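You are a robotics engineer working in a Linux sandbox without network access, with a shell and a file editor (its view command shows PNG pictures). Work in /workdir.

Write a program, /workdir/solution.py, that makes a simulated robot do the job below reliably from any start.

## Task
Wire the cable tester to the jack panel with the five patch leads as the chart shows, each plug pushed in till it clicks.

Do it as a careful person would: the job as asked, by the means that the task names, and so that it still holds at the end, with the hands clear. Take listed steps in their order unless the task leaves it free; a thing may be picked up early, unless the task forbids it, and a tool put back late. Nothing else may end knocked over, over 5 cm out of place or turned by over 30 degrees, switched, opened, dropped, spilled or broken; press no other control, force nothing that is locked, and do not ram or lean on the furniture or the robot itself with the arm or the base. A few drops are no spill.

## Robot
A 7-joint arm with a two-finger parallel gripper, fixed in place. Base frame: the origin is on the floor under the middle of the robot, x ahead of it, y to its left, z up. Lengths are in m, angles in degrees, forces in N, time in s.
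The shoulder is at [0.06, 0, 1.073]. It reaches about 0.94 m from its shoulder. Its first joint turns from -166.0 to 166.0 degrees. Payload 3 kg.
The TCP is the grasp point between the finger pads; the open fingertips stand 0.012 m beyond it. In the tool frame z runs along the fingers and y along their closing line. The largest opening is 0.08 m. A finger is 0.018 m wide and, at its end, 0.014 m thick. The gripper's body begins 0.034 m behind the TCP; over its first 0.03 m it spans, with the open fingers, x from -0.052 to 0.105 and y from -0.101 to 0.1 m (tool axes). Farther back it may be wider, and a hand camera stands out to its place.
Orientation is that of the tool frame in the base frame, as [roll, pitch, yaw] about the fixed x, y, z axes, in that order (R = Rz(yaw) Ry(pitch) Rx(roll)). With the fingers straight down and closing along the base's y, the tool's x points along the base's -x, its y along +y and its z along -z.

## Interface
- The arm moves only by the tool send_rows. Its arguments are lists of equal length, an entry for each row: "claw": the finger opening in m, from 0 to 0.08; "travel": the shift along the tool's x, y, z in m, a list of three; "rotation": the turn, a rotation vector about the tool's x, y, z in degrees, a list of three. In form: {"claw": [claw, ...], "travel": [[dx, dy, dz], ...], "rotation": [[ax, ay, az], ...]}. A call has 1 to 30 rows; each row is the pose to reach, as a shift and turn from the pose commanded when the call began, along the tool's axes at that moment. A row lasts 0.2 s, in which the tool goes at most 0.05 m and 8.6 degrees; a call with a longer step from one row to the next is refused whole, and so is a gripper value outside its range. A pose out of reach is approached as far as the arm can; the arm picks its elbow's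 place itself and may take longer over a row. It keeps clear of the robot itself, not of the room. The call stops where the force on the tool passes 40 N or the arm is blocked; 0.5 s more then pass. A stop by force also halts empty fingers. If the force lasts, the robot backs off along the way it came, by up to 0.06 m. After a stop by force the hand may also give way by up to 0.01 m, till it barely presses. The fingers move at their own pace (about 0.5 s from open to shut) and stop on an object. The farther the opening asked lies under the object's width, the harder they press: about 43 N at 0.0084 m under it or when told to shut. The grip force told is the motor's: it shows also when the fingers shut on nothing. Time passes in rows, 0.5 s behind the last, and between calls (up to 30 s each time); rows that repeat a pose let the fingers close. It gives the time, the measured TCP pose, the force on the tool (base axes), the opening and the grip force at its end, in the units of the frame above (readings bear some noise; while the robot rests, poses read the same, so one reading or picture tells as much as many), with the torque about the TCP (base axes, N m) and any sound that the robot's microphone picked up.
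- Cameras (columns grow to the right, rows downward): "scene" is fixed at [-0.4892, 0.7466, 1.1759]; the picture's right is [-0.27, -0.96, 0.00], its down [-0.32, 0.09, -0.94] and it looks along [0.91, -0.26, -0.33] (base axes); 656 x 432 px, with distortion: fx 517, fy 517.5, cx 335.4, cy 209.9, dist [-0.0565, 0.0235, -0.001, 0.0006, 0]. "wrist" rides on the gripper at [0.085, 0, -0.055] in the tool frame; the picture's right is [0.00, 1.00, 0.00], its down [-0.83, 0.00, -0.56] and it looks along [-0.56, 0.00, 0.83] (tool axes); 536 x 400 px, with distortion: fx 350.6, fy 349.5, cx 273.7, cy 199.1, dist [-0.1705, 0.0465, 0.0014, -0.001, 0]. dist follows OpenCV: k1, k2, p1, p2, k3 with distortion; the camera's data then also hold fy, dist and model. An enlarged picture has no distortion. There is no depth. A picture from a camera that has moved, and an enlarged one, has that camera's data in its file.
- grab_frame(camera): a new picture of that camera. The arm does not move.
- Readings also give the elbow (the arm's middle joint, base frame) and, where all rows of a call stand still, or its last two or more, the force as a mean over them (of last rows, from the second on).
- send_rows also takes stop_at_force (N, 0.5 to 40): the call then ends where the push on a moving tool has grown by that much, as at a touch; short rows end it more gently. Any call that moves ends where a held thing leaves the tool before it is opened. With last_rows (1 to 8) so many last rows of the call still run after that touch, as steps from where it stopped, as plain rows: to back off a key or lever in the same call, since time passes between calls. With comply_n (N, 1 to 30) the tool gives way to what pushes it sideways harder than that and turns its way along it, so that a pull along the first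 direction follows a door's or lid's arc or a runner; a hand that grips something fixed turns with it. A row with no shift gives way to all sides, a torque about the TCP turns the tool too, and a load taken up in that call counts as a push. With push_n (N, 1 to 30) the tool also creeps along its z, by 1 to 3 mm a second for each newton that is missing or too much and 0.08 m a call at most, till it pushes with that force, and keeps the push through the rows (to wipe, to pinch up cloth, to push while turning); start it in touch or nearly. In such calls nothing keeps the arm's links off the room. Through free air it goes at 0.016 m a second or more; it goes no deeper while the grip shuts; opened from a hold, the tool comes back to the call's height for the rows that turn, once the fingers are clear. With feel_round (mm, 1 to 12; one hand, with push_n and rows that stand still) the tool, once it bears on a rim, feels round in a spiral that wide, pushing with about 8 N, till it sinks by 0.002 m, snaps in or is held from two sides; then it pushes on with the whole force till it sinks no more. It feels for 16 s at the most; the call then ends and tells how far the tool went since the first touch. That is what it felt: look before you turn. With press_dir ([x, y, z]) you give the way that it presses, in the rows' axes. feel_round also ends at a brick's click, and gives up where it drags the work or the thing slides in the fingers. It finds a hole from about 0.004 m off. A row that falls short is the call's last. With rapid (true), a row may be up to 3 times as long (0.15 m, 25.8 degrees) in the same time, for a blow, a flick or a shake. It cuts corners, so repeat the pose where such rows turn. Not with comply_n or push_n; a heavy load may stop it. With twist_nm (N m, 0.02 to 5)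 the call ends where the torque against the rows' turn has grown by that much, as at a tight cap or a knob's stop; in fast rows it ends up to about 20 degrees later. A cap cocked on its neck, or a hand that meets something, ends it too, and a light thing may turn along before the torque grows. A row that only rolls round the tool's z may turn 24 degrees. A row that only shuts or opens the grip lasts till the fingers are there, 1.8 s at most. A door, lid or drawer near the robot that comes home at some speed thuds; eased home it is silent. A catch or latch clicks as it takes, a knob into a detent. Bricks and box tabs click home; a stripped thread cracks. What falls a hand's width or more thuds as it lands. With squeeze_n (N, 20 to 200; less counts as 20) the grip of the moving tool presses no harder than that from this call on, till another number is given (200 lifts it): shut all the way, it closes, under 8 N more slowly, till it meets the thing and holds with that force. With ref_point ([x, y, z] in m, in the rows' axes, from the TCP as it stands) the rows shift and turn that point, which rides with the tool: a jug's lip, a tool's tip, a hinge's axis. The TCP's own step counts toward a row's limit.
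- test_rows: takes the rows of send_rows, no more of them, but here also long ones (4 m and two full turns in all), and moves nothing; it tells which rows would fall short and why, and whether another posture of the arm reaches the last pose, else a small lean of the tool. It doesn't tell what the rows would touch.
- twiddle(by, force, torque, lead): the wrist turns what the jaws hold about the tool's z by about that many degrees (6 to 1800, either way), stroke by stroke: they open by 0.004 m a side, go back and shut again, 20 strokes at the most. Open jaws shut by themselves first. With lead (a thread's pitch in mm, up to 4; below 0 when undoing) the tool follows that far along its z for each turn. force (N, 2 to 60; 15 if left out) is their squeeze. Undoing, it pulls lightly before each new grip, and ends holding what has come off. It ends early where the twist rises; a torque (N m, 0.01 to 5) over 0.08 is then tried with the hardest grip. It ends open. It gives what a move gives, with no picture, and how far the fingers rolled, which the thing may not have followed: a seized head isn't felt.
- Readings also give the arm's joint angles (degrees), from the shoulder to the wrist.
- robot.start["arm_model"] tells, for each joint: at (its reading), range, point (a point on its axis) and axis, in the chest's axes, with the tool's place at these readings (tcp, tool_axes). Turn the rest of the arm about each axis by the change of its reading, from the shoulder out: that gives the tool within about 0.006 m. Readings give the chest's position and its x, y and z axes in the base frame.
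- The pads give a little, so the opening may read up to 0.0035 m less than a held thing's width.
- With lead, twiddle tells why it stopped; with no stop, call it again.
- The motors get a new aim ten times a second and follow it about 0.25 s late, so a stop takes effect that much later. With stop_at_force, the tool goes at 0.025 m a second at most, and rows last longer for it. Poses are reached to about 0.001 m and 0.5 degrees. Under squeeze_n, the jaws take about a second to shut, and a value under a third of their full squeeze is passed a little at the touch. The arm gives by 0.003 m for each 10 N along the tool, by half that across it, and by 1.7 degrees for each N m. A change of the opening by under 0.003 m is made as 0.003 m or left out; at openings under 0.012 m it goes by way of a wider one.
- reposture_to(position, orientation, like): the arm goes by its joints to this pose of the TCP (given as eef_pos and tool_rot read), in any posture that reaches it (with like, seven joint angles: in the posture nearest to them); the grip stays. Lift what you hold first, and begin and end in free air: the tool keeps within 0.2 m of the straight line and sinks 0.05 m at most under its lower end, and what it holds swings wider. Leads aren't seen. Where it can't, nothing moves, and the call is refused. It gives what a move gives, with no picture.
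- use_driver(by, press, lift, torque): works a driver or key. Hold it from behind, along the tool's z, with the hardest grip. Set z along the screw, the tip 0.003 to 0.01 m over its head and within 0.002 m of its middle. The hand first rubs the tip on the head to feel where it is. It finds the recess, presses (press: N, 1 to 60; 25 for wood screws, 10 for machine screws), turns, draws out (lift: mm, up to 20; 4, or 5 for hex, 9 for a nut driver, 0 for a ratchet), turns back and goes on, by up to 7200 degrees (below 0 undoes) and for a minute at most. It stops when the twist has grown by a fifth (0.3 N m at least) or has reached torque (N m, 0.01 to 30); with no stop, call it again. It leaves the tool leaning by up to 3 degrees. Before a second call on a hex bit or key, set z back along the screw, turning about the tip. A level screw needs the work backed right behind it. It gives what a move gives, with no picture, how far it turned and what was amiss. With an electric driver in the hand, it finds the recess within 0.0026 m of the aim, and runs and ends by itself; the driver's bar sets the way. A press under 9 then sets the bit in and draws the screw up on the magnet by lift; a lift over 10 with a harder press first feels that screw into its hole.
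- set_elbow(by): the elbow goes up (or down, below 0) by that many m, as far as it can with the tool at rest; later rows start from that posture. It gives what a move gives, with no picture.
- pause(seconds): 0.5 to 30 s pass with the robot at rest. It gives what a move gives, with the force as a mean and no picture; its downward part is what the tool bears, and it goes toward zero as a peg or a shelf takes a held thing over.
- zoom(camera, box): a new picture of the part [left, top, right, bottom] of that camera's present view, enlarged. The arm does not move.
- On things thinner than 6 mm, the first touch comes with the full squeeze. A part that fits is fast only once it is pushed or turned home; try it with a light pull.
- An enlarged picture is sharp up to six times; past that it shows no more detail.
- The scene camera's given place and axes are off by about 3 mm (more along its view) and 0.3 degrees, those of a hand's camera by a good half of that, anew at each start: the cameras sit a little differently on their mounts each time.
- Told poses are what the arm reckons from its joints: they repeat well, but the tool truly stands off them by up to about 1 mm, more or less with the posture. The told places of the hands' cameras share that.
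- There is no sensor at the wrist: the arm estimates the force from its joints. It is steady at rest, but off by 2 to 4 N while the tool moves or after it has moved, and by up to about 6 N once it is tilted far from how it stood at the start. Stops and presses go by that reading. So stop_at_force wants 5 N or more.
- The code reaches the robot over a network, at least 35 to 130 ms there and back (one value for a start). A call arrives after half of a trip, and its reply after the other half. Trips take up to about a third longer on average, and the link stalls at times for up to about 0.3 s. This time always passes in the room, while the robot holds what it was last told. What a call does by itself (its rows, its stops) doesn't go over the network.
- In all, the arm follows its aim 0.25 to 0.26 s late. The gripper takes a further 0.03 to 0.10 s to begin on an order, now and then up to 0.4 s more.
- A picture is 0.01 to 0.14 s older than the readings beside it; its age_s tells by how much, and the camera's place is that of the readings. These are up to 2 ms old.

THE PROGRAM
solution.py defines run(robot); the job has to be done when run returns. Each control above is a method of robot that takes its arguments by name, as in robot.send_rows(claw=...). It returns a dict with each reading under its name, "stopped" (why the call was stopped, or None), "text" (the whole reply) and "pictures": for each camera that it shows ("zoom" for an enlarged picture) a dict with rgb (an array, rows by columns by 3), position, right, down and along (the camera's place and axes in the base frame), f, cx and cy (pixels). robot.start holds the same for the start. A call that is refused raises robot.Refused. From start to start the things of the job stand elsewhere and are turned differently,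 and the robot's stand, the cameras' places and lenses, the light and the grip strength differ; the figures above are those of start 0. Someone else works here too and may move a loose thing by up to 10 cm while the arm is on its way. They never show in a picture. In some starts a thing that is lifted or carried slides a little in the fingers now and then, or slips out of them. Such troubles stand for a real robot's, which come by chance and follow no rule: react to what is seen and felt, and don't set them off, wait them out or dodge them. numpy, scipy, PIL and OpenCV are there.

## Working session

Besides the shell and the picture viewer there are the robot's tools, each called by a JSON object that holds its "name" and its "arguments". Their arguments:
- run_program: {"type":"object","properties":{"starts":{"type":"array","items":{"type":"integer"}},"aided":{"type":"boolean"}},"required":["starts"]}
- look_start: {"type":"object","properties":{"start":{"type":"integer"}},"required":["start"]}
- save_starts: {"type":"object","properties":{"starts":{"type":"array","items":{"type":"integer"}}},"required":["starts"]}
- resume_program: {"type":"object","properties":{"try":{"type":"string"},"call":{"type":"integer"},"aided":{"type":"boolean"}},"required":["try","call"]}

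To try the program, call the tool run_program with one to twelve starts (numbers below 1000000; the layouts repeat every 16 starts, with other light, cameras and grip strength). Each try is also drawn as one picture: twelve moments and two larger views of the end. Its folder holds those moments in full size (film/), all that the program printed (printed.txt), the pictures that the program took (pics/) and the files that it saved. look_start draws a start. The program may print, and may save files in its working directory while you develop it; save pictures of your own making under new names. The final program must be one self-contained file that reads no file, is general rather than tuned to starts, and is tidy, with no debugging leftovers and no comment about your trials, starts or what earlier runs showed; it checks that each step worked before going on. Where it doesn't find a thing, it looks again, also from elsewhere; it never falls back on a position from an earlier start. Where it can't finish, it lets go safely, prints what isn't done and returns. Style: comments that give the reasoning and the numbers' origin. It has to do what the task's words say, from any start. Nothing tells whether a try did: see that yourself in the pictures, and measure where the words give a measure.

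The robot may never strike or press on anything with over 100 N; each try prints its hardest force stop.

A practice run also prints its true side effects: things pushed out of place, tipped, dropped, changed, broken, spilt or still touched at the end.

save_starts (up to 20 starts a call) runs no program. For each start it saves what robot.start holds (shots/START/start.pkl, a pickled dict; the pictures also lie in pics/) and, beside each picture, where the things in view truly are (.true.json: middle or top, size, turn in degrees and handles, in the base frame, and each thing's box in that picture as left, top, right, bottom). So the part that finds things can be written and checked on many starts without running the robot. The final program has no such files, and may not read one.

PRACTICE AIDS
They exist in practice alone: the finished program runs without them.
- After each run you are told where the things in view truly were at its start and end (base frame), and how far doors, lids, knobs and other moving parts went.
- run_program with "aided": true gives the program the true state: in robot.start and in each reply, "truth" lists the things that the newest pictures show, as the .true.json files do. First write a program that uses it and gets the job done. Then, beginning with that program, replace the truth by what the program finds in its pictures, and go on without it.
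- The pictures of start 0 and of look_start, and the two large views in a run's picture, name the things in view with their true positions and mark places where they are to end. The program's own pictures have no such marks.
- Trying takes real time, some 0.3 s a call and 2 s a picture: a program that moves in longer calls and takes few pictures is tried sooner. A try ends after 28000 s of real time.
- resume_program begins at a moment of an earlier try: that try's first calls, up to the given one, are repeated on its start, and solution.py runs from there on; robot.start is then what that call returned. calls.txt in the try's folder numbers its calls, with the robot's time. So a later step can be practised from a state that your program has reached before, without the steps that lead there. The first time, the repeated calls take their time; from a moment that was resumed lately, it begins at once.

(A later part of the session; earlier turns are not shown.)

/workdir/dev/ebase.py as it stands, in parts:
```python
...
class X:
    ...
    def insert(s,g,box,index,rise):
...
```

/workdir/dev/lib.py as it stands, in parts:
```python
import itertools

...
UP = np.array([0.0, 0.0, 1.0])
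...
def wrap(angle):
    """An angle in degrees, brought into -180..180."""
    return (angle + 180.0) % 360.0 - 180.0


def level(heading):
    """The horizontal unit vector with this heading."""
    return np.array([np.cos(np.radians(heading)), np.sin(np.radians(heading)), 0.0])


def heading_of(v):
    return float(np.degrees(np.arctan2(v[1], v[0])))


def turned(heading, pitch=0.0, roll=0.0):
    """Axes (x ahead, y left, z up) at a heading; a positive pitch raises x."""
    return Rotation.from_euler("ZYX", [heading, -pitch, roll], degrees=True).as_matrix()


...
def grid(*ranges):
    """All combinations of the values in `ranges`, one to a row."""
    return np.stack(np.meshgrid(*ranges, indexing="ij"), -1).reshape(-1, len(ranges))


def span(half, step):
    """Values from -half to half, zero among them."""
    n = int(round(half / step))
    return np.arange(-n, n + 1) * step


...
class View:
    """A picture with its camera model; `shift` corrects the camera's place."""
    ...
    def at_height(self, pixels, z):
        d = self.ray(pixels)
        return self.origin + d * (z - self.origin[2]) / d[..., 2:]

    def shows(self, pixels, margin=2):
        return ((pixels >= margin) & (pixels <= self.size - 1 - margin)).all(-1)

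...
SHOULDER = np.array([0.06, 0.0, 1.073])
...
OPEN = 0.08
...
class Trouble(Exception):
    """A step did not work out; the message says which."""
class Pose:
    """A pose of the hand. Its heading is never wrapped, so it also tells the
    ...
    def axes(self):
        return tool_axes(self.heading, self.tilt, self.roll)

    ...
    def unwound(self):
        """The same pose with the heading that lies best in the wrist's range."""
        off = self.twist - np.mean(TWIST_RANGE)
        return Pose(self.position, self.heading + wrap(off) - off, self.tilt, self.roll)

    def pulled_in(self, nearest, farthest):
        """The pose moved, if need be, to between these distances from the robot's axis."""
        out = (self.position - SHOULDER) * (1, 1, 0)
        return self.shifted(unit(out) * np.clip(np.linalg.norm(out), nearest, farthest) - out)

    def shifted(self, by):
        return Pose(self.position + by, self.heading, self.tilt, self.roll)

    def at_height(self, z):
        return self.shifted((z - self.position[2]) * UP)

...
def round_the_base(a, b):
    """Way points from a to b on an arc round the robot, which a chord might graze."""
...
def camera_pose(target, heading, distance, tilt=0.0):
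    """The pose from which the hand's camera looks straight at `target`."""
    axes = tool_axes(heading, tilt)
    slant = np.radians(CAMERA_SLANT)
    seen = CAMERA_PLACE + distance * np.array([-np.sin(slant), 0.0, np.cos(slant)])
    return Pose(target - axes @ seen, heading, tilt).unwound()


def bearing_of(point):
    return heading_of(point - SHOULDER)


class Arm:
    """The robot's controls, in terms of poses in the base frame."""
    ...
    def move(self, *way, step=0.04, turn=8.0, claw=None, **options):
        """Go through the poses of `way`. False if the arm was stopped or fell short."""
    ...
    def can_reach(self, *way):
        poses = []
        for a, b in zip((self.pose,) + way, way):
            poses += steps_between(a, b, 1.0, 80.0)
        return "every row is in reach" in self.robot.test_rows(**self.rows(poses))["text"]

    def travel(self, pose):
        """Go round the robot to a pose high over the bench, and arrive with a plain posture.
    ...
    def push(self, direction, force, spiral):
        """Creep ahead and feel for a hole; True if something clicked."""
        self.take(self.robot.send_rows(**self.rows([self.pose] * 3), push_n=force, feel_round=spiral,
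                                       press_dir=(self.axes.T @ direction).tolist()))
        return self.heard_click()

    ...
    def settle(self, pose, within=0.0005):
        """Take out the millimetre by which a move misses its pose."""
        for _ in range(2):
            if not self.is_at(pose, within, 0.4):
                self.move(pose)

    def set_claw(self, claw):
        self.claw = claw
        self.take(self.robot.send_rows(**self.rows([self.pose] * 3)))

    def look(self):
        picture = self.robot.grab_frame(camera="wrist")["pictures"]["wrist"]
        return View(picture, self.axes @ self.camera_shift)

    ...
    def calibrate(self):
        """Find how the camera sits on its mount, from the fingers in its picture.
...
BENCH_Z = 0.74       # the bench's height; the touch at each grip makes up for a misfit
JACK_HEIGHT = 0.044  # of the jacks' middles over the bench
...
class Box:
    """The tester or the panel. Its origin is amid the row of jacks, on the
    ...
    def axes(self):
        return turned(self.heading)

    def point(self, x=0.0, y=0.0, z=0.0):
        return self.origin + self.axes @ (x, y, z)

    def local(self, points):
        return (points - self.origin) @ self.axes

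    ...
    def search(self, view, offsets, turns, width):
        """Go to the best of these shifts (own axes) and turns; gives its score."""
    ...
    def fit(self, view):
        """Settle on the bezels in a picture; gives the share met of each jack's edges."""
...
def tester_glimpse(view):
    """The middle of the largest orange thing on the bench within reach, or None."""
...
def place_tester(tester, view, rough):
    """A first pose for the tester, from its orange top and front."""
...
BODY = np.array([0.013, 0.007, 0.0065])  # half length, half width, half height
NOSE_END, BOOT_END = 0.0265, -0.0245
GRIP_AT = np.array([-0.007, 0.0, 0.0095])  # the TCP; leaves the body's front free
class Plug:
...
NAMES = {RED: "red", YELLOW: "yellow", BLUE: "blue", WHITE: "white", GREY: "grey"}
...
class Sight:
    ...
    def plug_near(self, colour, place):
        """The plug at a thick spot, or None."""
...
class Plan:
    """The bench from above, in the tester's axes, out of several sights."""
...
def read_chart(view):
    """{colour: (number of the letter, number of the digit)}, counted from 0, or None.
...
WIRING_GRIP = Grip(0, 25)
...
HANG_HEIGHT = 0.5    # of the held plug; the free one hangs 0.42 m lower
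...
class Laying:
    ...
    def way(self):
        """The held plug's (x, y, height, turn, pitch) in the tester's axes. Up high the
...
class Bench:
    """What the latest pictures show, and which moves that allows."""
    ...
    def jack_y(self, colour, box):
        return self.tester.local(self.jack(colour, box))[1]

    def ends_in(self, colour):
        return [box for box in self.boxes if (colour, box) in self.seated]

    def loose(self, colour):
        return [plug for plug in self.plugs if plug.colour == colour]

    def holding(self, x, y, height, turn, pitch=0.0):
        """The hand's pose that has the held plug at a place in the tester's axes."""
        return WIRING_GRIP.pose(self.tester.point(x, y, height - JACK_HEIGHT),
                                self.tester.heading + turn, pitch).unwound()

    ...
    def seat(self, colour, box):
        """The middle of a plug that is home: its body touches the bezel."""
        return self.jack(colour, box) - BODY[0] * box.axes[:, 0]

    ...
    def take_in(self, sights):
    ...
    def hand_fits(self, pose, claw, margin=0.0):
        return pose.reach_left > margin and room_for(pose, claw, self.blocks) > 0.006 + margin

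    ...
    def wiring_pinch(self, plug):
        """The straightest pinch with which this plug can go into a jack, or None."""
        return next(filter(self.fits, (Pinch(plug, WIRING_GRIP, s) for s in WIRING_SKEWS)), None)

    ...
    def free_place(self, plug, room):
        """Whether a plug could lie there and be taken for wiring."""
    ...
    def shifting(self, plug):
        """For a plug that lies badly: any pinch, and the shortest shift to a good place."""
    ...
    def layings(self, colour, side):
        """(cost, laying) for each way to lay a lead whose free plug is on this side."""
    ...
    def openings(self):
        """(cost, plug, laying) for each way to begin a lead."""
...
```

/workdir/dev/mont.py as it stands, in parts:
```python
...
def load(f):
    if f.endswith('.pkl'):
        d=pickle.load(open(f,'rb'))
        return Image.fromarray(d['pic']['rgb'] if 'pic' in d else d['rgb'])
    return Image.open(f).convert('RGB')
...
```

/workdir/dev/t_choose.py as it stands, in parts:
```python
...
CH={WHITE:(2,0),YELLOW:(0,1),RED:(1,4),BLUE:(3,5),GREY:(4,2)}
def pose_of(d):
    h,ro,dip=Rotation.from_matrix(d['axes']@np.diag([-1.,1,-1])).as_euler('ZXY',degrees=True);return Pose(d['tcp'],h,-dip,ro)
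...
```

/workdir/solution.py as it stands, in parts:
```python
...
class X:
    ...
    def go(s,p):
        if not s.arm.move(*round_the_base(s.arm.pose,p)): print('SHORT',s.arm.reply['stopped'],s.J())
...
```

```bash
cd /workdir; cat > dev/p8_job.py <<'EOF'


# ----------------------------------------------------------------- the job

TRAVEL_Z = 0.93   # TCP height at which the hand, leaning or not, clears both boxes
ROUNDS = 40       # ten plugs, and ample to spare for shifting and second tries


class Job:
    def __init__(self, robot):
        self.robot, self.arm = robot, Arm(robot)
        self.bench = None
        self.calibrated = False
        self.held = None                       # the plug in the fingers
        self.rise = 0.0                        # how much higher than planned it was gripped
        self.setbacks = collections.Counter()  # what has been tried in vain, to try otherwise

    # Finding the boxes and the chart.

    def look_from(self, pose):
        self.arm.claw = OPEN  # keeps the fingers at the picture's sides
        self.arm.travel(pose.pulled_in(0.33, 0.72))
        self.calibrated = self.calibrated or self.arm.calibrate()
        return self.arm.look()

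    def tester_views(self):
        """Pictures toward the tester: where the fixed camera shows it, else all round."""
        def glimpses():
            yield tester_glimpse(View(self.robot.start["pictures"]["scene"]))
            for bearing in (0, 45, 90, -45, -90):
                ground = SHOULDER * (1, 1, 0) + 0.55 * level(bearing) + BENCH_Z * UP
                yield tester_glimpse(self.look_from(camera_pose(ground, bearing, 0.5)))

        for place in glimpses():
            for aside in (0, -20, 20) if place is not None else ():
                yield self.look_from(camera_pose(place, bearing_of(place) + aside, 0.38))

    def find_tester(self):
        tester = Box("tester", 5, 0.101, 0.10, 0.062)
        for view in self.tester_views():
            place = tester_glimpse(view)
            if place is not None and place_tester(tester, view, place) > 0.5:
                tester.search(view, grid(span(0.01, 0.002), span(0.012, 0.0015), [0.0]), span(5, 1), 1.0)
                if np.median(tester.fit(view)) > 0.4:
                    return tester
        raise Trouble("the tester was not found")

    def find_panel(self, tester):
        """The panel stands in line with the tester, on its right."""
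        panel = Box("panel", 6, 0.113, 0.05, 0.049)
        for y, distance in ((-0.2, 0.36), (-0.3, 0.36), (-0.25, 0.42)):
            view = self.look_from(camera_pose(tester.point(y=y), tester.heading, distance))
            panel.origin, panel.heading = tester.point(y=-0.3), tester.heading
            panel.search(view, grid(span(0.03, 0.002), span(0.09, 0.0015), [0.0]), span(6, 2), 1.0)
            # One jack astray, five bezels would still fit; so the worst one decides.
            if panel.fit(view).min() > 0.3:
                return panel
        raise Trouble("the jack panel was not found")

    def find_chart(self, tester):
        """The chart stands behind the boxes."""
        for y, height in itertools.product((-0.12, -0.04, -0.2), (0.11, 0.14)):
            chart = read_chart(self.look_from(
                camera_pose(tester.point(0.28, y, height), tester.heading, 0.42, 22)))
            if chart:
                return chart
        raise Trouble("the chart could not be read")

    def measure(self, box):
        """Fit the jacks from close by, as a plug has only a millimetre or two of play."""
        for aside in (0.0, 0.02, -0.02):
            pose = Pose(box.point(-0.085, aside, 0.085), box.heading, 15).unwound()
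            self.arm.travel(pose.at_height(0.97))
            self.arm.move(pose)
            met = box.fit(self.arm.look())
            self.arm.move(pose.at_height(0.97))
            if np.median(met) > 0.7:
                return
        raise Trouble(f"the jacks of the {box.name} could not be made out")

    def get_bearings(self):
        tester = self.find_tester()
        panel = self.find_panel(tester)
        chart = self.find_chart(tester)
        for box in (tester, panel):
            self.measure(box)
        self.bench = Bench(tester, panel, chart)

    # Looking for the leads.

    def sight_from(self, pose):
        view = self.look_from(pose)
        return self.bench.sight(view, self.arm.pose, self.arm.width)

    def survey(self):
        """Look over the whole bench; from further places too if a plug is missing."""
        bench, sights = self.bench, []
        for places in (((-0.05, 0.3), (-0.05, -0.11), (-0.05, -0.5)),
                       ((-0.12, -0.3), (-0.12, 0.1)), ((0.1, 0.3), (0.1, -0.56))):
            targets = [bench.tester.point(x, y, -JACK_HEIGHT) for x, y in places]
            if bearing_of(self.arm.pose.position) < bearing_of(np.mean(targets, 0)):
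                targets.sort(key=bearing_of)
            else:
                targets.sort(key=bearing_of, reverse=True)
            sights += [self.sight_from(camera_pose(t, bearing_of(t), 0.42, -5)) for t in targets]
            bench.take_in(sights)
            if len(bench.plugs) + len(bench.seated) == 2 * len(NAMES):
                return

    def look_closely(self, plug, heading):
        """The plug as it lies now, seen from just above."""
        arm, bench = self.arm, self.bench
        outward = bearing_of(plug.middle)
        poses = [camera_pose(plug.middle, h, distance, tilt) for h, distance, tilt in
                 ((heading, 0.22, -8), (outward, 0.24, -5), (outward, 0.27, 12))]
        pose = next((p for p in poses if bench.hand_fits(p, OPEN, 0.015)), None)
        if pose is None:
            return plug
        arm.travel(pose.at_height(max(pose.position[2], TRAVEL_Z)))
        arm.move(pose)
        sight = bench.sight(arm.look(), arm.pose, arm.width)
        seen = sight.plug_near(plug.colour, plug.middle)
        if seen is None or np.linalg.norm(seen.middle - plug.middle) > 0.012:
            raise Trouble(f"the {NAMES[plug.colour]} plug is not where it was")
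        seen.colour = plug.colour
        bench.plan = Plan(bench.tester, bench.sights + [sight])
        return seen

    # Handling a plug.

    def take(self, pinch):
        """Come down from above, feel for the bench, and close the fingers."""
        arm, pose, name = self.arm, pinch.pose, NAMES[pinch.plug.colour]
        above = pose.at_height(TRAVEL_Z).pulled_in(0.0, 0.75)
        arm.claw = pinch.claw
        arm.move(arm.pose.at_height(max(arm.pose.position[2], TRAVEL_Z)))
        arm.travel(above)
        if not (arm.can_reach(pose.shifted(0.08 * UP), pose)
                and arm.move(pose.shifted(0.08 * UP), pose.shifted(0.025 * UP))):
            raise Trouble(f"the {name} plug is out of reach")
        arm.settle(pose.shifted(0.025 * UP), 0.001)
        touched = not arm.move(pose.shifted(0.004 * UP), stop_at_force=8)
        if not touched:
            arm.move(pose.shifted(-0.008 * UP), step=0.002, stop_at_force=6)
        floor = arm.pose.position[2]
        if floor > pose.position[2] + 0.002:
            raise Trouble(f"a finger came down on something beside the {name} plug")
        arm.move(pose.at_height(floor + 0.002))
        arm.set_claw(0.0)
        if not (0.001 < arm.width < 0.007 if pinch.on_cord else 0.011 < arm.width < 0.016):
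            raise Trouble(f"the fingers missed the {name} plug")
        self.held, self.rise = pinch.plug, arm.pose.position[2] - pose.position[2]

    def carry(self, *way):
        """Falling short of a way point does no harm; losing the plug or meeting something does."""
        arm, width = self.arm, self.arm.width
        arm.move(*way, step=0.025, turn=6.0)
        if arm.width < width / 2:
            name, self.held = NAMES[self.held.colour], None
            raise Trouble(f"the {name} plug slipped out of the fingers")
        if arm.reply["stopped"]:
            raise Trouble(f"the arm was stopped: {arm.reply['stopped']}")

    def let_go(self, claw):
        """Open and draw back along the fingers, then rise."""
        arm = self.arm
        arm.set_claw(claw)
        self.held = None
        back = arm.pose.shifted(-0.03 * arm.axes[:, 2])
        arm.move(back, back.at_height(max(back.position[2], TRAVEL_Z)))

    def set_down(self, pose):
        """Lower what is held to the pose at which it would be gripped, and let go."""
        self.carry(pose.shifted(0.02 * UP))
        self.arm.move(pose.shifted(0.002 * UP), step=0.004, stop_at_force=6)
        self.let_go(self.arm.width + 0.012)

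    def shift(self, plug):
        """Move a plug that lies badly to where it can be taken for wiring."""
        found = self.bench.shifting(plug)
        if found:
            found = self.bench.shifting(self.look_closely(plug, found[0].pose.heading))
        if not found:
            raise Trouble(f"the {NAMES[plug.colour]} plug cannot be gripped where it lies")
        pinch, shift = found
        self.take(pinch)
        self.carry(self.arm.pose.shifted(0.025 * UP))
        self.set_down(pinch.pose.shifted(shift))

    def take_for_wiring(self, plug):
        """True with the plug in the fingers, False if it has only been moved to a better place."""
        pinch = self.bench.wiring_pinch(plug)
        if pinch:
            plug = self.look_closely(plug, pinch.pose.heading)
            pinch = self.bench.wiring_pinch(plug)
        if pinch is None:
            self.shift(plug)
            return False
        self.take(pinch)
        return True

    def lay(self, laying):
        """Lift the lead till it hangs free and lay it down along the boxes."""
        arm, bench = self.arm, self.bench
        low = arm.pose.at_height(BENCH_Z + 0.11)
        upright = Pose(low.position, low.heading)
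        self.carry(low, upright.at_height(BENCH_Z + 0.21).pulled_in(0.34, 0.72),
                   upright.at_height(BENCH_Z + HANG_HEIGHT + 0.01).pulled_in(0.36, 0.58))
        hanging, *down = [bench.holding(*place) for place in laying.way()]
        self.carry(*round_the_base(arm.pose, hanging))
        self.robot.pause(seconds=2)  # the swinging dies down
        self.carry(*down)

    def plug_in(self, box, side):
        """Push the held plug into its jack of this box till it clicks."""
        arm, bench, colour = self.arm, self.bench, self.held.colour
        ahead = level(box.heading)
        home = WIRING_GRIP.pose(bench.seat(colour, box), box.heading).unwound().shifted(self.rise * UP)
        # The nose is 13.5 mm long; 10 mm more allow for a plug that slid forward in the fingers.
        ready = home.shifted(-(NOSE_END - BODY[0] + 0.01) * ahead)
        self.carry(ready.shifted(-0.006 * ahead))
        for force, spiral in ((25, 4), (30, 8)):
            self.carry(ready)
            arm.settle(ready)
            if arm.push(ahead, force, spiral):
                bench.seated[colour, box] = side
                self.let_go(0.024)
                return
        self.carry(ready.shifted(-0.006 * ahead))
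        raise Trouble(f"the {NAMES[colour]} plug did not click into the {box.name}")

    def unplug(self, colour, box):
        """Take a plug out of its jack again."""
        arm, bench = self.arm, self.bench
        pose = WIRING_GRIP.pose(bench.seat(colour, box), box.heading).unwound().shifted(0.001 * UP)
        back = pose.shifted(-0.03 * pose.axes[:, 2])
        arm.claw = 0.024
        arm.travel(back.at_height(TRAVEL_Z))
        arm.move(back)
        if not arm.move(pose, stop_at_force=8):
            raise Trouble(f"the {NAMES[colour]} plug in the {box.name} could not be gripped")
        arm.set_claw(0.0)
        self.held, self.rise = Plug(colour, bench.seat(colour, box), box.heading), 0.001
        arm.move(pose.shifted(-0.03 * level(box.heading)), step=0.004)
        del bench.seated[colour, box]

    # The order of the work.

    def cheapest(self, choices):
        """Of (cost, colour, laying, ...) the one that is best after what has failed already."""
        key = lambda colour, laying: (colour, laying.box, laying.side)
        best = min(choices, default=None,
                   key=lambda c: c[0] + 3 * self.setbacks[key(*c[1:3])] + self.setbacks[c[1]])
        if best is None:
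            raise Trouble("no lead is in sight that could be taken")
        return best

    def begin_lead(self):
        _, colour, laying, plug = self.cheapest(
            (cost, plug.colour, laying, plug) for cost, plug, laying in self.bench.openings())
        self.setbacks[colour, laying.box, laying.side] += 0.3
        if self.take_for_wiring(plug):
            self.first_end(laying)

    def first_end(self, laying):
        colour = self.held.colour
        self.setbacks[colour, laying.box, laying.side] += 1
        self.setbacks[colour, "free end"] = 0
        self.lay(laying)
        self.plug_in(laying.box, laying.side)

    def finish_lead(self, colour):
        """Wire the free end; if it is not to be had, take the other out and lay the lead anew."""
        arm, bench = self.arm, self.bench
        first, = bench.ends_in(colour)
        side = bench.seated[colour, first]
        self.setbacks[colour, "free end"] += 1
        if not bench.loose(colour) or self.setbacks[colour, "free end"] > 3:
            _, _, laying = self.cheapest((cost, colour, laying)
                                         for cost, laying in bench.layings(colour, side))
            self.unplug(colour, first)
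            self.first_end(laying)
        elif self.take_for_wiring(bench.loose(colour)[0]):
            box = bench.panel if first is bench.tester else bench.tester
            start, end = bench.tester.local(arm.pose.position)[1], bench.jack_y(colour, box)
            # High enough to pass over the plugs that are in already.
            self.carry(arm.pose.at_height(BENCH_Z + 0.12), bench.holding(-0.06, (start + end) / 2, 0.13, 0),
                       bench.holding(-0.05, end, 0.11, 0))
            self.plug_in(box, -side)

    def clear_hand(self):
        """Put down whatever is still held, at the nearest free place, and lift the hand clear."""
        arm, bench = self.arm, self.bench
        if self.held is None:
            self.let_go(max(arm.claw, arm.width + 0.012))
            return
        colour, room = self.held.colour, bench.plan.room(self.held.colour)
        here = arm.pose.position
        spots = [Plug(colour, bench.tester.point(x, y, BODY[2] - JACK_HEIGHT), bench.tester.heading)
                 for x, y in grid([-0.1, -0.12], np.arange(-0.6, 0.4, 0.02))]
        spots.sort(key=lambda plug: np.linalg.norm(plug.middle - here))
        spot = next((plug for plug in spots if bench.free_place(plug, room)), spots[0])
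        pose = WIRING_GRIP.pose(spot.middle, spot.heading).unwound()
        try:
            self.carry(arm.pose.at_height(max(here[2], BENCH_Z + 0.11)), pose.shifted(0.1 * UP))
            self.set_down(pose)
        except Trouble:
            self.let_go(0.024)

    def missing(self):
        return [(colour, box) for colour in NAMES for box in self.bench.boxes
                if (colour, box) not in self.bench.seated]

    def wire_all(self):
        for _ in range(ROUNDS):
            self.survey()
            if not self.missing():
                return
            begun = [colour for colour in NAMES if len(self.bench.ends_in(colour)) == 1]
            try:
                self.finish_lead(begun[0]) if begun else self.begin_lead()
            except (Trouble, self.robot.Refused) as trouble:
                print(f"Trying again, as {trouble}.")
                self.clear_hand()


def run(robot):
    job = Job(robot)
    try:
        job.get_bearings()
    except Trouble as trouble:
        print(f"Nothing is wired, as {trouble}.")
        return
    job.wire_all()
    for colour, box in job.missing():
        print(f"Not done: the {NAMES[colour]} lead is not in the {box.name}.")
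    if not job.missing():
        print("All five leads are wired as the chart shows.")
EOF
sed -i 's/^import itertools/import collections\nimport itertools/' dev/p1_geom.py
cat > dev/dbg.py <<'EOF'


# ================= practice add-on (not part of the final program)
import pickle, time
DBG=dict(n=0,truth=[],t0=time.time())
def _mm(B,p): return np.round(B.tester.local(np.array(p))*1000).astype(int).tolist()
def _keep(tag,job,v):
    DBG['n']+=1;arm=job.arm;B=job.bench
    pickle.dump(dict(rgb=v.rgb,position=v.origin,right=v.axes[0],down=v.axes[1],along=v.axes[2],f=v.focal[0],fy=v.focal[1],cx=v.centre[0],cy=v.centre[1],dist=v.dist,tcp=arm.pose.position,axes=arm.axes,width=arm.width,truth=DBG['truth'],
        T=B and (B.tester.origin,B.tester.heading),P=B and (B.panel.origin,B.panel.heading),seated=B and {(c,b.name):s for (c,b),s in B.seated.items()}),open(f"{DBG['n']:03d}_{tag}.pkl",'wb'))
def _look(self):
    r=self.robot.grab_frame(camera='wrist');DBG['truth']=r.get('truth',[])
    v=View(r['pictures']['wrist'],self.axes@self.camera_shift);_keep('L',DBG['job'],v);return v
Arm.look=_look
def _true(colour,near):
    ts=[t for t in DBG['truth'] if t['name']==NAMES[colour]+' patch plug']
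    return min(ts,key=lambda t:np.linalg.norm(t['centre']-near),default=None)
def _wrap(cls,name,before=None,after=None):
    f=getattr(cls,name)
    def g(self,*a,**k):
        if before: before(self,*a)
        r=f(self,*a,**k)
        if after: after(self,r,*a)
        return r
    setattr(cls,name,g)
def _log(*a):
    open('log.txt','a').write(f"[{DBG['job'].arm.reply['t']:.0f}s #{DBG['n']} c{DBG['calls']}] "+' '.join(str(x) for x in a)+'\n')
DBG['calls']=0
class _Spy:
    def __init__(s,r): s.r=r
    def __getattr__(s,n):
        v=getattr(s.r,n)
        if n in ('start','Refused'): return v
        def g(**k):
            DBG['calls']+=1
            try: r=v(**k)
            except s.r.Refused as e: _log('REFUSED',n,e);raise
            if n=='reposture_to': DBG['rep']=DBG.get('rep',0)+1
            if n=='send_rows' and r['stopped'] and not ('stop_at_force' in k or 'push_n' in k): _log('STOPPED',r['stopped'],r['text'][-300:].replace('\n','; '))
            if 'heard' in r['text'] and 'snap' not in r['text']: _log('HEARD',[l for l in r['text'].split('\n') if 'heard' in l])
            return r
        return g
_init=Job.__init__
def _i(self,robot): DBG['job']=self;_init(self,_Spy(robot))
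Job.__init__=_i
def _sv(j,r):
    B=j.bench;_log('survey',len(B.sights),'seated',''.join(NAMES[c][0]+b.name[0].upper()+' ' for c,b in B.seated),'|',' '.join(f"{NAMES[p.colour][0]}{_mm(B,p.middle)[:2]}h{wrap(p.heading-B.tester.heading):.0f}" for p in sorted(B.plugs,key=lambda p:p.colour)).replace(', ',','))
_wrap(Job,'survey',after=_sv)
def _lc(j,r,plug,h):
    t=_true(plug.colour,plug.middle)
    _log(' close',NAMES[plug.colour],'sc',round(r.score,2),'moved',np.round((r.middle-plug.middle)@plug.axes*1000,1)[:2],*(['err',np.round((r.middle-t['centre'])@r.axes*1000+(1,0,0),1),round(wrap(r.heading-t['yaw']-90)),'size',t['size'],'tilt',t['tilt'],t['foot_top_z']] if t else []))
_wrap(Job,'look_closely',after=_lc)
_wrap(Job,'take',before=lambda j,p:_log(' take',NAMES[p.plug.colour],p.grip.facing,p.grip.lean,'skew',p.skew,'cord'*p.on_cord,'twist',round(p.pose.twist)),after=lambda j,r,p:_log('  w',j.arm.width,'F',j.arm.reply['grasp_force'],'rise',round(j.rise*1000,1)))
_wrap(Job,'lay',before=lambda j,l:_log(' lay',l.box.name,l.side,l.chord))
_wrap(Job,'set_down',before=lambda j,p:_log(' set down',_mm(j.bench,p.position)))
_wrap(Job,'unplug',before=lambda j,c,b:_log(' UNPLUG',NAMES[c],b.name))
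def _pre(arm,d,f,s):
    j=DBG['job']
    if 'truth' in j.robot.start:
        arm.look();want=arm.pose.position-(turned(heading_of(d))@GRIP_AT)-j.rise*UP
        t=_true(j.held.colour,want)
        if t: _log('  in hand',np.round((t['centre']-want)@turned(heading_of(d))*1000-(1,0,0),1),'tilt',t['tilt'],'yaw',round(wrap(t['yaw']+90-heading_of(d))),'w',arm.width)
    DBG['p0']=arm.pose.position
def _post(arm,r,d,f,s):
    _log('  push',f,s,r,np.round((arm.pose.position-DBG['p0'])@turned(heading_of(d))*1000,1),np.round(arm.reply['joint angles']).astype(int).tolist(),'' if r else arm.reply['text'].replace('\n','; ')[:500])
_wrap(Arm,'push',_pre,_post)
def _mv(arm,r,*way):
    if not r and not arm.reply['stopped']: _log('  short',np.round((way[-1].position-arm.pose.position)*1000),round(way[-1].heading-arm.pose.heading),np.round(arm.reply['joint angles']).astype(int).tolist())
_wrap(Arm,'move',after=_mv)
_print=print
def print(*a): _log('PRINT',*a);_print(*a)
_run=run
def run(robot):
    try: _run(robot)
    finally: _log('end; real',round(time.time()-DBG['t0']),'repostures',DBG.get('rep'))
EOF
cat > mk.sh <<'EOF'
#!/bin/sh
# ./mk.sh [extra dev files...] : solution.py = p1..p8 + extras
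cd /workdir; cat dev/p[1-9]_*.py > dev/lib.py; cat dev/lib.py > solution.py
for f in "$@"; do cat dev/$f.py >> solution.py; done
python -m py_compile solution.py
EOF
./mk.sh dbg
```

```text
(no output)
```

{"name": "run_program", "arguments": {"starts": [3,9], "aided": true}}

```text
start 3: the program ran to its end; ended at 678 s after 345 calls; force stops 0; side effects: none; picture: runs/020_start3/film.png
truly, at the start (base frame, m): red patch lead middle [0.245, 0.556, 0.743]; red patch plug middle [0.186, 0.438, 0.746], turned 144.0 degrees; red patch plug middle [0.141, 0.47, 0.746], turned 139.0 degrees; yellow patch lead middle [0.343, 0.578, 0.744]; yellow patch plug middle [0.344, 0.442, 0.746], turned 172.0 degrees; yellow patch plug middle [0.294, 0.459, 0.746], turned 171.0 degrees; white patch lead middle [0.416, 0.141, 0.743]; white patch plug middle [0.547, 0.111, 0.746], turned -115.0 degrees; white patch plug middle [0.523, 0.061, 0.746], turned -115.0 degrees; blue patch lead middle [0.774, 0.028, 0.743]; blue patch plug middle [0.67, -0.052, 0.746], turned 119.0 degrees; blue patch plug middle [0.643, -0.003, 0.746], turned 119.0 degrees; grey patch lead middle [0.824, -0.06, 0.743]; grey patch plug middle [0.722, -0.147, 0.746], turned 118.0 degrees; grey patch plug middle [0.696, -0.097, 0.746], turned 118.0 degrees; wiring chart middle [0.733, 0.387, 0.873], turned -59.0 degrees
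truly, at the end (base frame, m): red patch lead middle [0.469, 0.133, 0.765]; red patch plug middle [0.417, 0.315, 0.785], turned -44.0 degrees; red patch plug middle [0.652, 0.079, 0.785], turned -47.0 degrees; yellow patch lead middle [0.406, 0.17, 0.763]; yellow patch plug middle [0.392, 0.34, 0.785], turned -45.0 degrees; yellow patch plug middle [0.576, 0.155, 0.785], turned -46.0 degrees; white patch lead middle [0.412, 0.147, 0.756]; white patch plug middle [0.442, 0.289, 0.784], turned -44.0 degrees; white patch plug middle [0.55, 0.181, 0.785], turned -47.0 degrees; blue patch lead middle [0.499, 0.088, 0.768]; blue patch plug middle [0.468, 0.264, 0.785], turned -45.0 degrees; blue patch plug middle [0.678, 0.053, 0.786], turned -45.0 degrees; grey patch lead middle [0.47, 0.106, 0.763]; grey patch plug middle [0.602, 0.13, 0.785], turned -46.0 degrees; grey patch plug middle [0.493, 0.238, 0.785], turned -44.0 degrees
All five leads are wired as the chart shows.

start 9: the program ran to its end; ended at 819 s after 415 calls; force stops 2, the hardest at 40 N; side effects: none; picture: runs/020_start9/film.png
truly, at the start (base frame, m): red patch lead middle [0.567, 0.293, 0.743]; red patch plug middle [0.436, 0.326, 0.746], turned 64.0 degrees; red patch plug middle [0.463, 0.374, 0.746], turned 64.0 degrees; yellow patch lead middle [0.641, 0.198, 0.743]; yellow patch plug middle [0.509, 0.175, 0.746], turned 89.0 degrees; yellow patch plug middle [0.512, 0.232, 0.746], turned 84.0 degrees; white patch lead middle [0.379, -0.045, 0.743]; white patch plug middle [0.425, -0.17, 0.746], turned -172.0 degrees; white patch plug middle [0.37, -0.178, 0.746], turned -172.0 degrees; blue patch lead middle [0.563, -0.353, 0.743]; blue patch plug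 middle [0.462, -0.324, 0.746], turned 93.0 degrees; blue patch plug middle [0.458, -0.268, 0.746], turned 93.0 degrees; grey patch lead middle [0.635, -0.479, 0.743]; grey patch plug middle [0.506, -0.513, 0.746], turned 93.0 degrees; grey patch plug middle [0.503, -0.457, 0.746], turned 93.0 degrees
truly, at the end (base frame, m): red patch lead middle [0.434, -0.088, 0.77]; red patch plug middle [0.517, -0.256, 0.785], turned -91.0 degrees; red patch plug middle [0.517, 0.078, 0.785], turned -90.0 degrees; yellow patch lead middle [0.423, -0.016, 0.77]; yellow patch plug middle [0.517, -0.148, 0.785], turned -90.0 degrees; yellow patch plug middle [0.517, 0.114, 0.785], turned -89.0 degrees; white patch lead middle [0.408, -0.033, 0.76]; white patch plug middle [0.517, -0.112, 0.785], turned -91.0 degrees; white patch plug middle [0.517, 0.042, 0.785], turned -90.0 degrees; blue patch lead middle [0.432, -0.139, 0.772]; blue patch plug middle [0.517, -0.292, 0.785], turned -91.0 degrees; blue patch plug middle [0.516, 0.006, 0.786], turned -90.0 degrees; grey patch lead middle [0.396, -0.103, 0.757]; grey patch plug middle [0.517, -0.03, 0.785], turned -90.0 degrees; grey patch plug middle [0.517, -0.184, 0.785], turned -91.0 degrees
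Trying again, as the white plug slipped out of the fingers.
All five leads are wired as the chart shows.
```

```bash
cd /workdir; cut -c1-260 runs/020_start9/log.txt; echo; cut -c1-200 runs/020_start3/log.txt | grep -v survey
```

```text
[24s #9 c21] survey 3 seated  | r[-93,283]h154 r[-66,331]h154 y[-17,134]h178 y[-16,190]h172 b[-64,-365]h-176 b[-69,-309]h-176 w[-104,-210]h-81 w[-160,-218]h-81 g[-24,-498]h-176 g[-19,-554]h-174
[39s #10 c24]  close white sc 0.88 moved [ 0.7 -0.1] err [-0.3 -0.8  0.5] -1 size [0.014, 0.013, 0.051] tilt 90 [0.74, 0.753]
[39s #10 c24]  take white 0 25 skew 0  twist -54
[53s #10 c33]   w 0.0137 F 39.2 rise 1.0
[53s #10 c33]  lay panel 1.0 0.28
[53s #10 c34] STOPPED stopped in row 5: the held thing left the tool; the commanded pose is now the measured one .6, 22.7, 15.6]; elbow: [0.1722, 0.236, 1.2689]; joints allow a turn about the tool's z of: [100.0, -300.0]; chest position: [-0.0, -0.0001, 1.0731
[54s #10 c34] PRINT Trying again, as the white plug slipped out of the fingers.
[70s #13 c44] survey 3 seated  | r[-92,282]h152 r[-65,331]h152 y[-17,134]h178 y[-14,190]h174 b[-66,-365]h-176 b[-68,-310]h-176 w[-104,-211]h-81 w[-157,-223]h-81 g[-25,-498]h-176 g[-20,-554]h-174
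[83s #14 c47]  close white sc 0.93 moved [0. 0.] err [-0.4  0.2  0.5] 1 size [0.014, 0.013, 0.051] tilt 90 [0.74, 0.753]
[83s #14 c47]  take white 0 25 skew 15  twist -42
[98s #14 c57]   w 0.0137 F 38.7 rise 1.1
[98s #14 c57]  lay panel -1.0 0.28
[120s #15 c66]   in hand [2.2 0.5 1.4] tilt 97 yaw 0 w 0.0135
[126s #15 c67]   push 25 4 True [23.2 -0.4  0.3] [-56, 32, 49, 147, 56, -21, -73] 
[138s #18 c76] survey 3 seated wP  | r[-92,282]h152 r[-65,331]h152 y[-18,134]h178 y[-16,190]h174 b[-66,-364]h-176 b[-69,-309]h-176 w[-110,-413]h-60 g[-24,-498]h-176 g[-21,-555]h-174
[152s #19 c79]  close white sc 0.89 moved [ 0.6 -0.4] err [-0.9 -0.3  0.5] 1 size [0.014, 0.013, 0.051] tilt 90 [0.74, 0.753]
[152s #19 c79]  take white 0 25 skew 0  twist -14
[165s #19 c89]   w 0.0137 F 39.4 rise 0.8
[174s #20 c95]   in hand [ 1.3 -0.8  0.3] tilt 90 yaw -1 w 0.0137
[180s #20 c96]   push 25 4 True [23.3 -0.5  0.9] [-2, 24, 13, 155, 25, -23, -15] 
[197s #23 c106] survey 3 seated wP wT  | r[-92,282]h154 r[-65,331]h152 y[-16,190]h172 y[-18,133]h178 b[-64,-366]h-176 b[-69,-309]h-176 g[-24,-498]h-176 g[-20,-554]h-176
[211s #24 c109]  close grey sc 0.93 moved [0.8 0.7] err [ 0.8 -0.4  0.5] 1 size [0.014, 0.013, 0.051] tilt 90 [0.74, 0.753]
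[211s #24 c109]  take grey 0 25 skew 30  twist -101
[223s #24 c118]   w 0.0137 F 39.4 rise 0.9
[223s #24 c118]  lay panel 1.0 0.31
[245s #25 c127]   in hand [2.  0.4 1.2] tilt 94 yaw 0 w 0.0135
[250s #25 c128]   push 25 4 True [23.1  0.3  1.6] [-5, 24, -10, 137, 98, 10, -109] 
[261s #28 c136] survey 3 seated wP wT gP  | r[-93,283]h154 r[-65,332]h152 y[-18,133]h178 y[-16,190]h172 b[-66,-365]h-174 b[-68,-309]h-178 g[-107,88]h69
[272s #29 c139]  close grey sc 0.87 moved [3.1 0.4] err [ 3.7 -0.1  0.5] 1 size [0.014, 0.013, 0.051] tilt 90 [0.74, 0.753]
[272s #29 c139]  take grey 0 25 skew 0  twist 52
[284s #29 c149]   w 0.0135 F 39.1 rise 1.0
[292s #30 c155]   in hand [-3.6  0.1  0.3] tilt 90 yaw 0 w 0.0135
[298s #30 c156]   push 25 4 True [28.  -0.2  1.1] [53, 31, -44, 141, 117, 16, -97] 
[317s #33 c166] survey 3 seated wP wT gP gT  | r[-93,283]h152 r[-65,331]h152 y[-18,133]h178 y[-16,190]h172 b[-68,-310]h-176 b[-66,-365]h-174
[336s #34 c171]  close red sc 0.92 moved [-0.7 -0.4] err [-0.8  0.3  0.5] 0 size [0.014, 0.013, 0.051] tilt 90 [0.74, 0.753]
[336s #34 c171]  take red 0 25 skew 0  twist 114
[347s #34 c181]   w 0.0137 F 39.1 rise 0.7
[347s #34 c181]  lay panel -1.0 0.28
[373s #35 c191]   in hand [ 0.2  0.2 -0.1] tilt 90 yaw 1 w 0.0137
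[378s #35 c192]   push 25 4 True [24.7 -0.1  2. ] [-11, 26, -13, 133, 88, 14, -106] 
[391s #38 c201] survey 3 seated wP wT gP gT rP  | r[-112,-562]h-62 y[-18,133]h178 y[-16,189]h174 b[-67,-364]h-172 b[-67,-310]h-176
[406s #39 c204]  close red sc 0.93 moved [-0.4 -0.7] err [ 0.1 -0.7  0.5] 0 size [0.014, 0.013, 0.051] tilt 90 [0.74, 0.753]
[406s #39 c204]  take red 0 25 skew 0  twist -6
[416s #39 c212]   w 0.0137 F 39.3 rise 0.6
[427s #40 c219]   in hand [-0.   0.1  0.3] tilt 90 yaw 0 w 0.0137
[432s #40 c220]   push 25 4 True [24.  -0.6  2. ] [-5, 26, 26, 150, 49, -24, -33] 
[450s #43 c230] survey 3 seated wP wT gP gT rP rT  | y[-16,190]h172 y[-15,133]h-180 b[-66,-364]h-174 b[-68,-309]h-178
[466s #44 c234]  close yellow sc 0.88 moved [-3.1  0.3] err [-3.6  0.5  0.5] 2 size [0.014, 0.013, 0.051] tilt 90 [0.74, 0.753]
[466s #44 c234]  take yellow 180 -25 skew 0  twist -30
[481s #44 c245]   w 0.0137 F 38.9 rise 0.8
[482s #44 c246]  set down [-26, 229, -28]
[499s #47 c258] survey 3 seated wP wT gP gT rP rT  | y[-35,230]h173 y[-18,133]h178 b[-66,-365]h-174 b[-67,-310]h-178
[517s #48 c263]  close yellow sc 0.93 moved [ 2.3 -0.5] err [ 0.3 -1.   0.5] 0 size [0.014, 0.013, 0.051] tilt 90 [0.74, 0.753]
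[517s #48 c263]  take yellow 0 25 skew 0  twist 142
[528s #48 c271]   w 0.0137 F 39.0 rise 0.2
[528s #48 c271]  lay tester 1.0 0.28
[554s #49 c281]   in hand [-0.8 -0.6  0.1] tilt 94 yaw 0 w 0.0135
[559s #49 c282]   push 25 4 True [25.5  0.5  1.3] [-37, 29, 41, 140, -106, 18, 100] 
[574s #52 c292] survey 3 seated wP wT gP gT rP rT yT  | y[-110,331]h62 b[-66,-365]h-174 b[-67,-309]h-178
[590s #53 c296]  close yellow sc 0.91 moved [0. 0.] err [-1.3 -0.2  0.5] 1 size [0.014, 0.013, 0.051] tilt 90 [0.74, 0.753]
[590s #53 c296]  take yellow 0 25 skew 0  twist 16
[602s #53 c306]   w 0.0137 F 39.0 rise 1.0
[612s #54 c312]   in hand [0.4 0.7 0.3] tilt 90 yaw 0 w 0.0137
[617s #54 c313]   push 25 4 True [24.8 -0.4  1.3] [30, 29, -39, 139, 107, 19, -106] 
[632s #57 c323] survey 3 seated wP wT gP gT rP rT yT yP  | b[-66,-364]h-174 b[-67,-310]h-178
[648s #58 c327]  close blue sc 0.87 moved [-3.7  1.1] err [-4.1 -0.6  0.5] -1 size [0.014, 0.013, 0.051] tilt 90 [0.74, 0.753]
[648s #58 c327]  take blue 180 -25 skew 0  twist 42
[660s #58 c336]   w 0.0137 F 39.0 rise 0.8
[661s #58 c337]  set down [-95, -445, -28]
[678s #61 c349] survey 3 seated wP wT gP gT rP rT yT yP  | b[-107,-445]h-157 b[-68,-310]h172
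[699s #62 c354]  close blue sc 0.92 moved [-0.7  0.3] err [ 0.4 -0.3  0.5] 0 size [0.014, 0.013, 0.051] tilt 90 [0.74, 0.753]
[699s #62 c354]  take blue 0 25 skew 0  twist -112
[711s #62 c363]   w 0.0137 F 39.1 rise 0.9
[711s #62 c363]  lay panel -1.0 0.25
[736s #63 c373]   in hand [ 1.  -0.   1.2] tilt 97 yaw 0 w 0.0137
[741s #63 c374]   push 25 4 True [23.7  0.4  0.7] [0, 31, -29, 130, 86, 23, -104] 
[756s #66 c384] survey 3 seated wP wT gP gT rP rT yT yP bP  | b[-135,-533]h-36
[774s #67 c388]  close blue sc 0.91 moved [-0.6 -0.4] err [-0.2 -0.2  0.5] -1 size [0.014, 0.013, 0.051] tilt 90 [0.74, 0.753]
[774s #67 c388]  take blue 0 25 skew 0  twist 20
[786s #67 c398]   w 0.0137 F 38.8 rise 0.5
[795s #68 c404]   in hand [ 0.8 -0.4 -0.6] tilt 87 yaw 0 w 0.0137
[800s #68 c405]   push 25 4 True [22.5  0.4  2.3] [25, 24, -15, 135, 142, 2, -129] 
[805s #68 c408]   short [-97. 179.  81.] 28 [-40, 9, 57, 127, 164, -33, -163]
[819s #71 c415] survey 3 seated wP wT gP gT rP rT yT yP bP bT  | 
[819s #71 c415] PRINT All five leads are wired as the chart shows.
[819s #71 c415] end; real 1090 repostures 38

[40s #11 c25]  close white sc 0.91 moved [1.7 1.7] err [ 0.2 -0.6  0.5] 1 size [0.014, 0.013, 0.051] tilt 90 [0.74, 0.753]
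[40s #11 c25]  take white 0 25 skew 0  twist -32
[54s #11 c36]   w 0.0137 F 42.9 rise 1.2
[54s #11 c36]  lay panel 1.0 0.28
[72s #12 c43]   in hand [0.8 0.9 0.8] tilt 90 yaw 0 w 0.0137
[78s #12 c44]   push 25 4 True [22.7  0.3  1.2] [-46, 47, 51, 132, -96, 15, 39] 
[106s #16 c57]  close white sc 0.91 moved [-0.5  0.9] err [-0.8  0.2  0.5] -1 size [0.014, 0.013, 0.051] tilt 90 [0.74, 0.753]
[106s #16 c57]  take white 0 25 skew 0  twist 54
[117s #16 c66]   w 0.0137 F 43.1 rise 1.2
[124s #17 c71]   in hand [-0.2  0.4  0.1] tilt 90 yaw 1 w 0.0137
[129s #17 c72]   push 25 4 True [23.6 -0.4  1.7] [86, 30, -38, 138, 114, 15, -101] 
[134s #17 c75]   short [-193.   43.   84.] 21 [164, 31, -112, 154, 57, 34, -46]
[166s #21 c87]  close red sc 0.92 moved [2.7 0.2] err [1.2 1.3 0.5] 0 size [0.014, 0.013, 0.051] tilt 90 [0.74, 0.753]
[166s #21 c87]  take red 0 25 skew 0  twist 160
[177s #21 c96]   w 0.0137 F 42.5 rise 1.2
[177s #21 c96]  lay tester -1.0 0.28
[199s #22 c104]   in hand [-1.4  0.7  0.3] tilt 90 yaw 1 w 0.0137
[204s #22 c105]   push 25 4 True [24.7 -0.2  1.1] [60, 25, -10, 132, 132, 1, -124] 
[226s #26 c116]  close red sc 0.94 moved [1.2 1.2] err [ 1.7 -0.8 -0.5] -1 size [0.014, 0.013, 0.051] tilt 88 [0.739, 0.754]
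[226s #26 c116]  take red 0 25 skew 0  twist -26
[239s #26 c126]   w 0.0137 F 43.3 rise 2.3
[247s #27 c132]   in hand [-0.6  0.2  0.9] tilt 89 yaw 1 w 0.0137
[253s #27 c133]   push 25 4 True [25.5 -0.4  1.1] [-54, 55, 51, 121, -71, 19, 2] 
[285s #31 c147]  close yellow sc 0.92 moved [0.7 0.1] err [0.8 0.9 0.5] -1 size [0.014, 0.013, 0.051] tilt 90 [0.74, 0.753]
[285s #31 c147]  take yellow 0 25 skew -15  twist 183
[296s #31 c155]   w 0.0137 F 43.3 rise 1.4
[296s #31 c155]  lay panel 1.0 0.28
[323s #32 c165]   in hand [-0.1 -0.1  0.6] tilt 90 yaw 0 w 0.0137
[332s #32 c166]   push 25 4 True [25.5 -0.9  1.3] [4, 28, 19, 132, 70, 1, -95] 
[355s #36 c177]  close yellow sc 0.93 moved [-0.6  0.9] err [-0.2  0.1  0.5] 0 size [0.014, 0.013, 0.051] tilt 90 [0.74, 0.753]
[355s #36 c177]  take yellow 0 25 skew 0  twist 58
[367s #36 c186]   w 0.0137 F 43.4 rise 2.5
[374s #37 c192]   in hand [-0.2  0.6  0.4] tilt 90 yaw 1 w 0.0137
[379s #37 c193]   push 25 4 True [23.6 -0.4  1.3] [88, 28, -30, 137, 116, 7, -96] 
[384s #37 c196]   short [-189.   25.  103.] 26 [159, 29, -102, 154, 66, 26, -46]
[411s #41 c207]  close grey sc 0.9 moved [ 1.7 -0.1] err [1.6 1.1 0.5] 0 size [0.014, 0.013, 0.051] tilt 90 [0.74, 0.753]
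[411s #41 c207]  take grey 0 25 skew -15  twist 202
[421s #41 c215]   w 0.0137 F 42.7 rise 1.0
[421s #41 c215]  lay tester 1.0 0.28
[447s #42 c225]   in hand [-0.4  1.1  0.2] tilt 90 yaw 0 w 0.0137
[452s #42 c226]   push 25 4 True [24.5 -0.2  1.3] [21, 26, -3, 147, -39, -18, 14] 
[484s #46 c239]  close grey sc 0.93 moved [-2.1  1.2] err [0.9 0.5 0.5] -1 size [0.014, 0.013, 0.051] tilt 90 [0.74, 0.753]
[484s #46 c239]  take grey 0 25 skew 0  twist 41
[496s #46 c248]   w 0.0137 F 43.5 rise 1.1
[505s #47 c254]   in hand [-0.2  0.5 -0.1] tilt 90 yaw 1 w 0.0137
[509s #47 c255]   push 25 4 True [25.2  0.5  1.3] [62, 40, -47, 127, 95, 34, -104] 
[537s #51 c267]  close blue sc 0.89 moved [-1.3  0.7] err [-2.3  0.7  0.5] 1 size [0.014, 0.013, 0.051] tilt 90 [0.74, 0.753]
[537s #51 c267]  take blue 180 -25 skew 0  twist 30
[548s #51 c276]   w 0.0137 F 43.0 rise 1.5
[549s #51 c277]  set down [-133, -367, -28]
[578s #55 c291]  close blue sc 0.93 moved [1.  0.2] err [1.  0.3 0.5] -1 size [0.014, 0.013, 0.051] tilt 90 [0.74, 0.753]
[578s #55 c291]  take blue 0 25 skew -30  twist 192
[588s #55 c299]   w 0.0137 F 43.2 rise 0.7
[588s #55 c299]  lay tester -1.0 0.28
[610s #56 c308]   in hand [1.2 0.8 0.1] tilt 90 yaw 0 w 0.0137
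[615s #56 c309]   push 25 4 True [22.9 -0.7  1.4] [37, 25, 5, 132, 120, -1, -124] 
[638s #60 c320]  close blue sc 0.94 moved [1.8 2. ] err [ 0.5 -0.5  0.5] 0 size [0.014, 0.013, 0.051] tilt 90 [0.74, 0.753]
[638s #60 c320]  take blue 0 25 skew 0  twist -14
[651s #60 c330]   w 0.0137 F 42.9 rise 1.3
[657s #61 c334]   in hand [-0.8  0.2  0.5] tilt 90 yaw 0 w 0.0137
[663s #61 c335]   push 25 4 True [26.  -0.3  1.2] [-51, 53, 48, 117, -59, 18, -9] 
[678s #64 c345] PRINT All five leads are wired as the chart shows.
[678s #64 c345] end; real 1054 repostures 22
```

```bash
cd /workdir; ls runs/020_start9 | grep -v pkl; grep -v "send_rows$\|grab_frame$\|test_rows$\|reposture_to$\|pause$" runs/020_start9/calls.txt | head; sed -n 25,36p runs/020_start9/calls.txt; cat > /tmp/prof.py <<'EOF'
import sys,pickle,cProfile,pstats;sys.path.insert(0,'/workdir/dev')
from lib import *
exec(open('/workdir/dev/t_choose.py').read().split('for r in runs:')[0].split('from lib import *')[1])
r='runs/020_start9/'
ds=[pickle.load(open(r+f'{n:03d}_L.pkl','rb')) for n in (11,12,13)]
T=Box('T',5,.101,.1,.062);T.origin,T.heading=ds[0]['T'];P=Box('P',6,.113,.05,.049);P.origin,P.heading=ds[0]['P']
B=Bench(T,P,CH)
cProfile.run('B.take_in([B.sight(View(d),pose_of(d),0.08) for d in ds])','/tmp/p')
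pstats.Stats('/tmp/p').sort_stats('tottime').print_stats(6)
EOF
python /tmp/prof.py | tail -14
```

```text
calls.txt
film
film.png
log.txt
pics
printed.txt
solution.py
25 41.0 s send_rows
26 42.6 s send_rows
27 43.6 s reposture_to
28 43.7 s test_rows
29 47.4 s send_rows
30 48.8 s send_rows
31 50.6 s send_rows
32 51.4 s send_rows
33 52.8 s send_rows
34 54.1 s send_rows
35 55.5 s send_rows
36 56.7 s send_rowsTraceback (most recent call last):
  File "/tmp/prof.py", line 3, in <module>
    exec(open('/workdir/dev/t_choose.py').read().split('for r in runs:')[0].split('from lib import *')[1])
    ~~~~^^^^^^^^^^^^^^^^^^^^^^^^^^^^^^^^^^^^^^^^^^^^^^^^^^^^^^^^^^^^^^^^^^^^^^^^^^^^^^^^^^^^^^^^^^^^^^^^^^
  File "<string>", line 3, in <module>
NameError: name 'glob' is not defined. Did you forget to import 'glob'?
```

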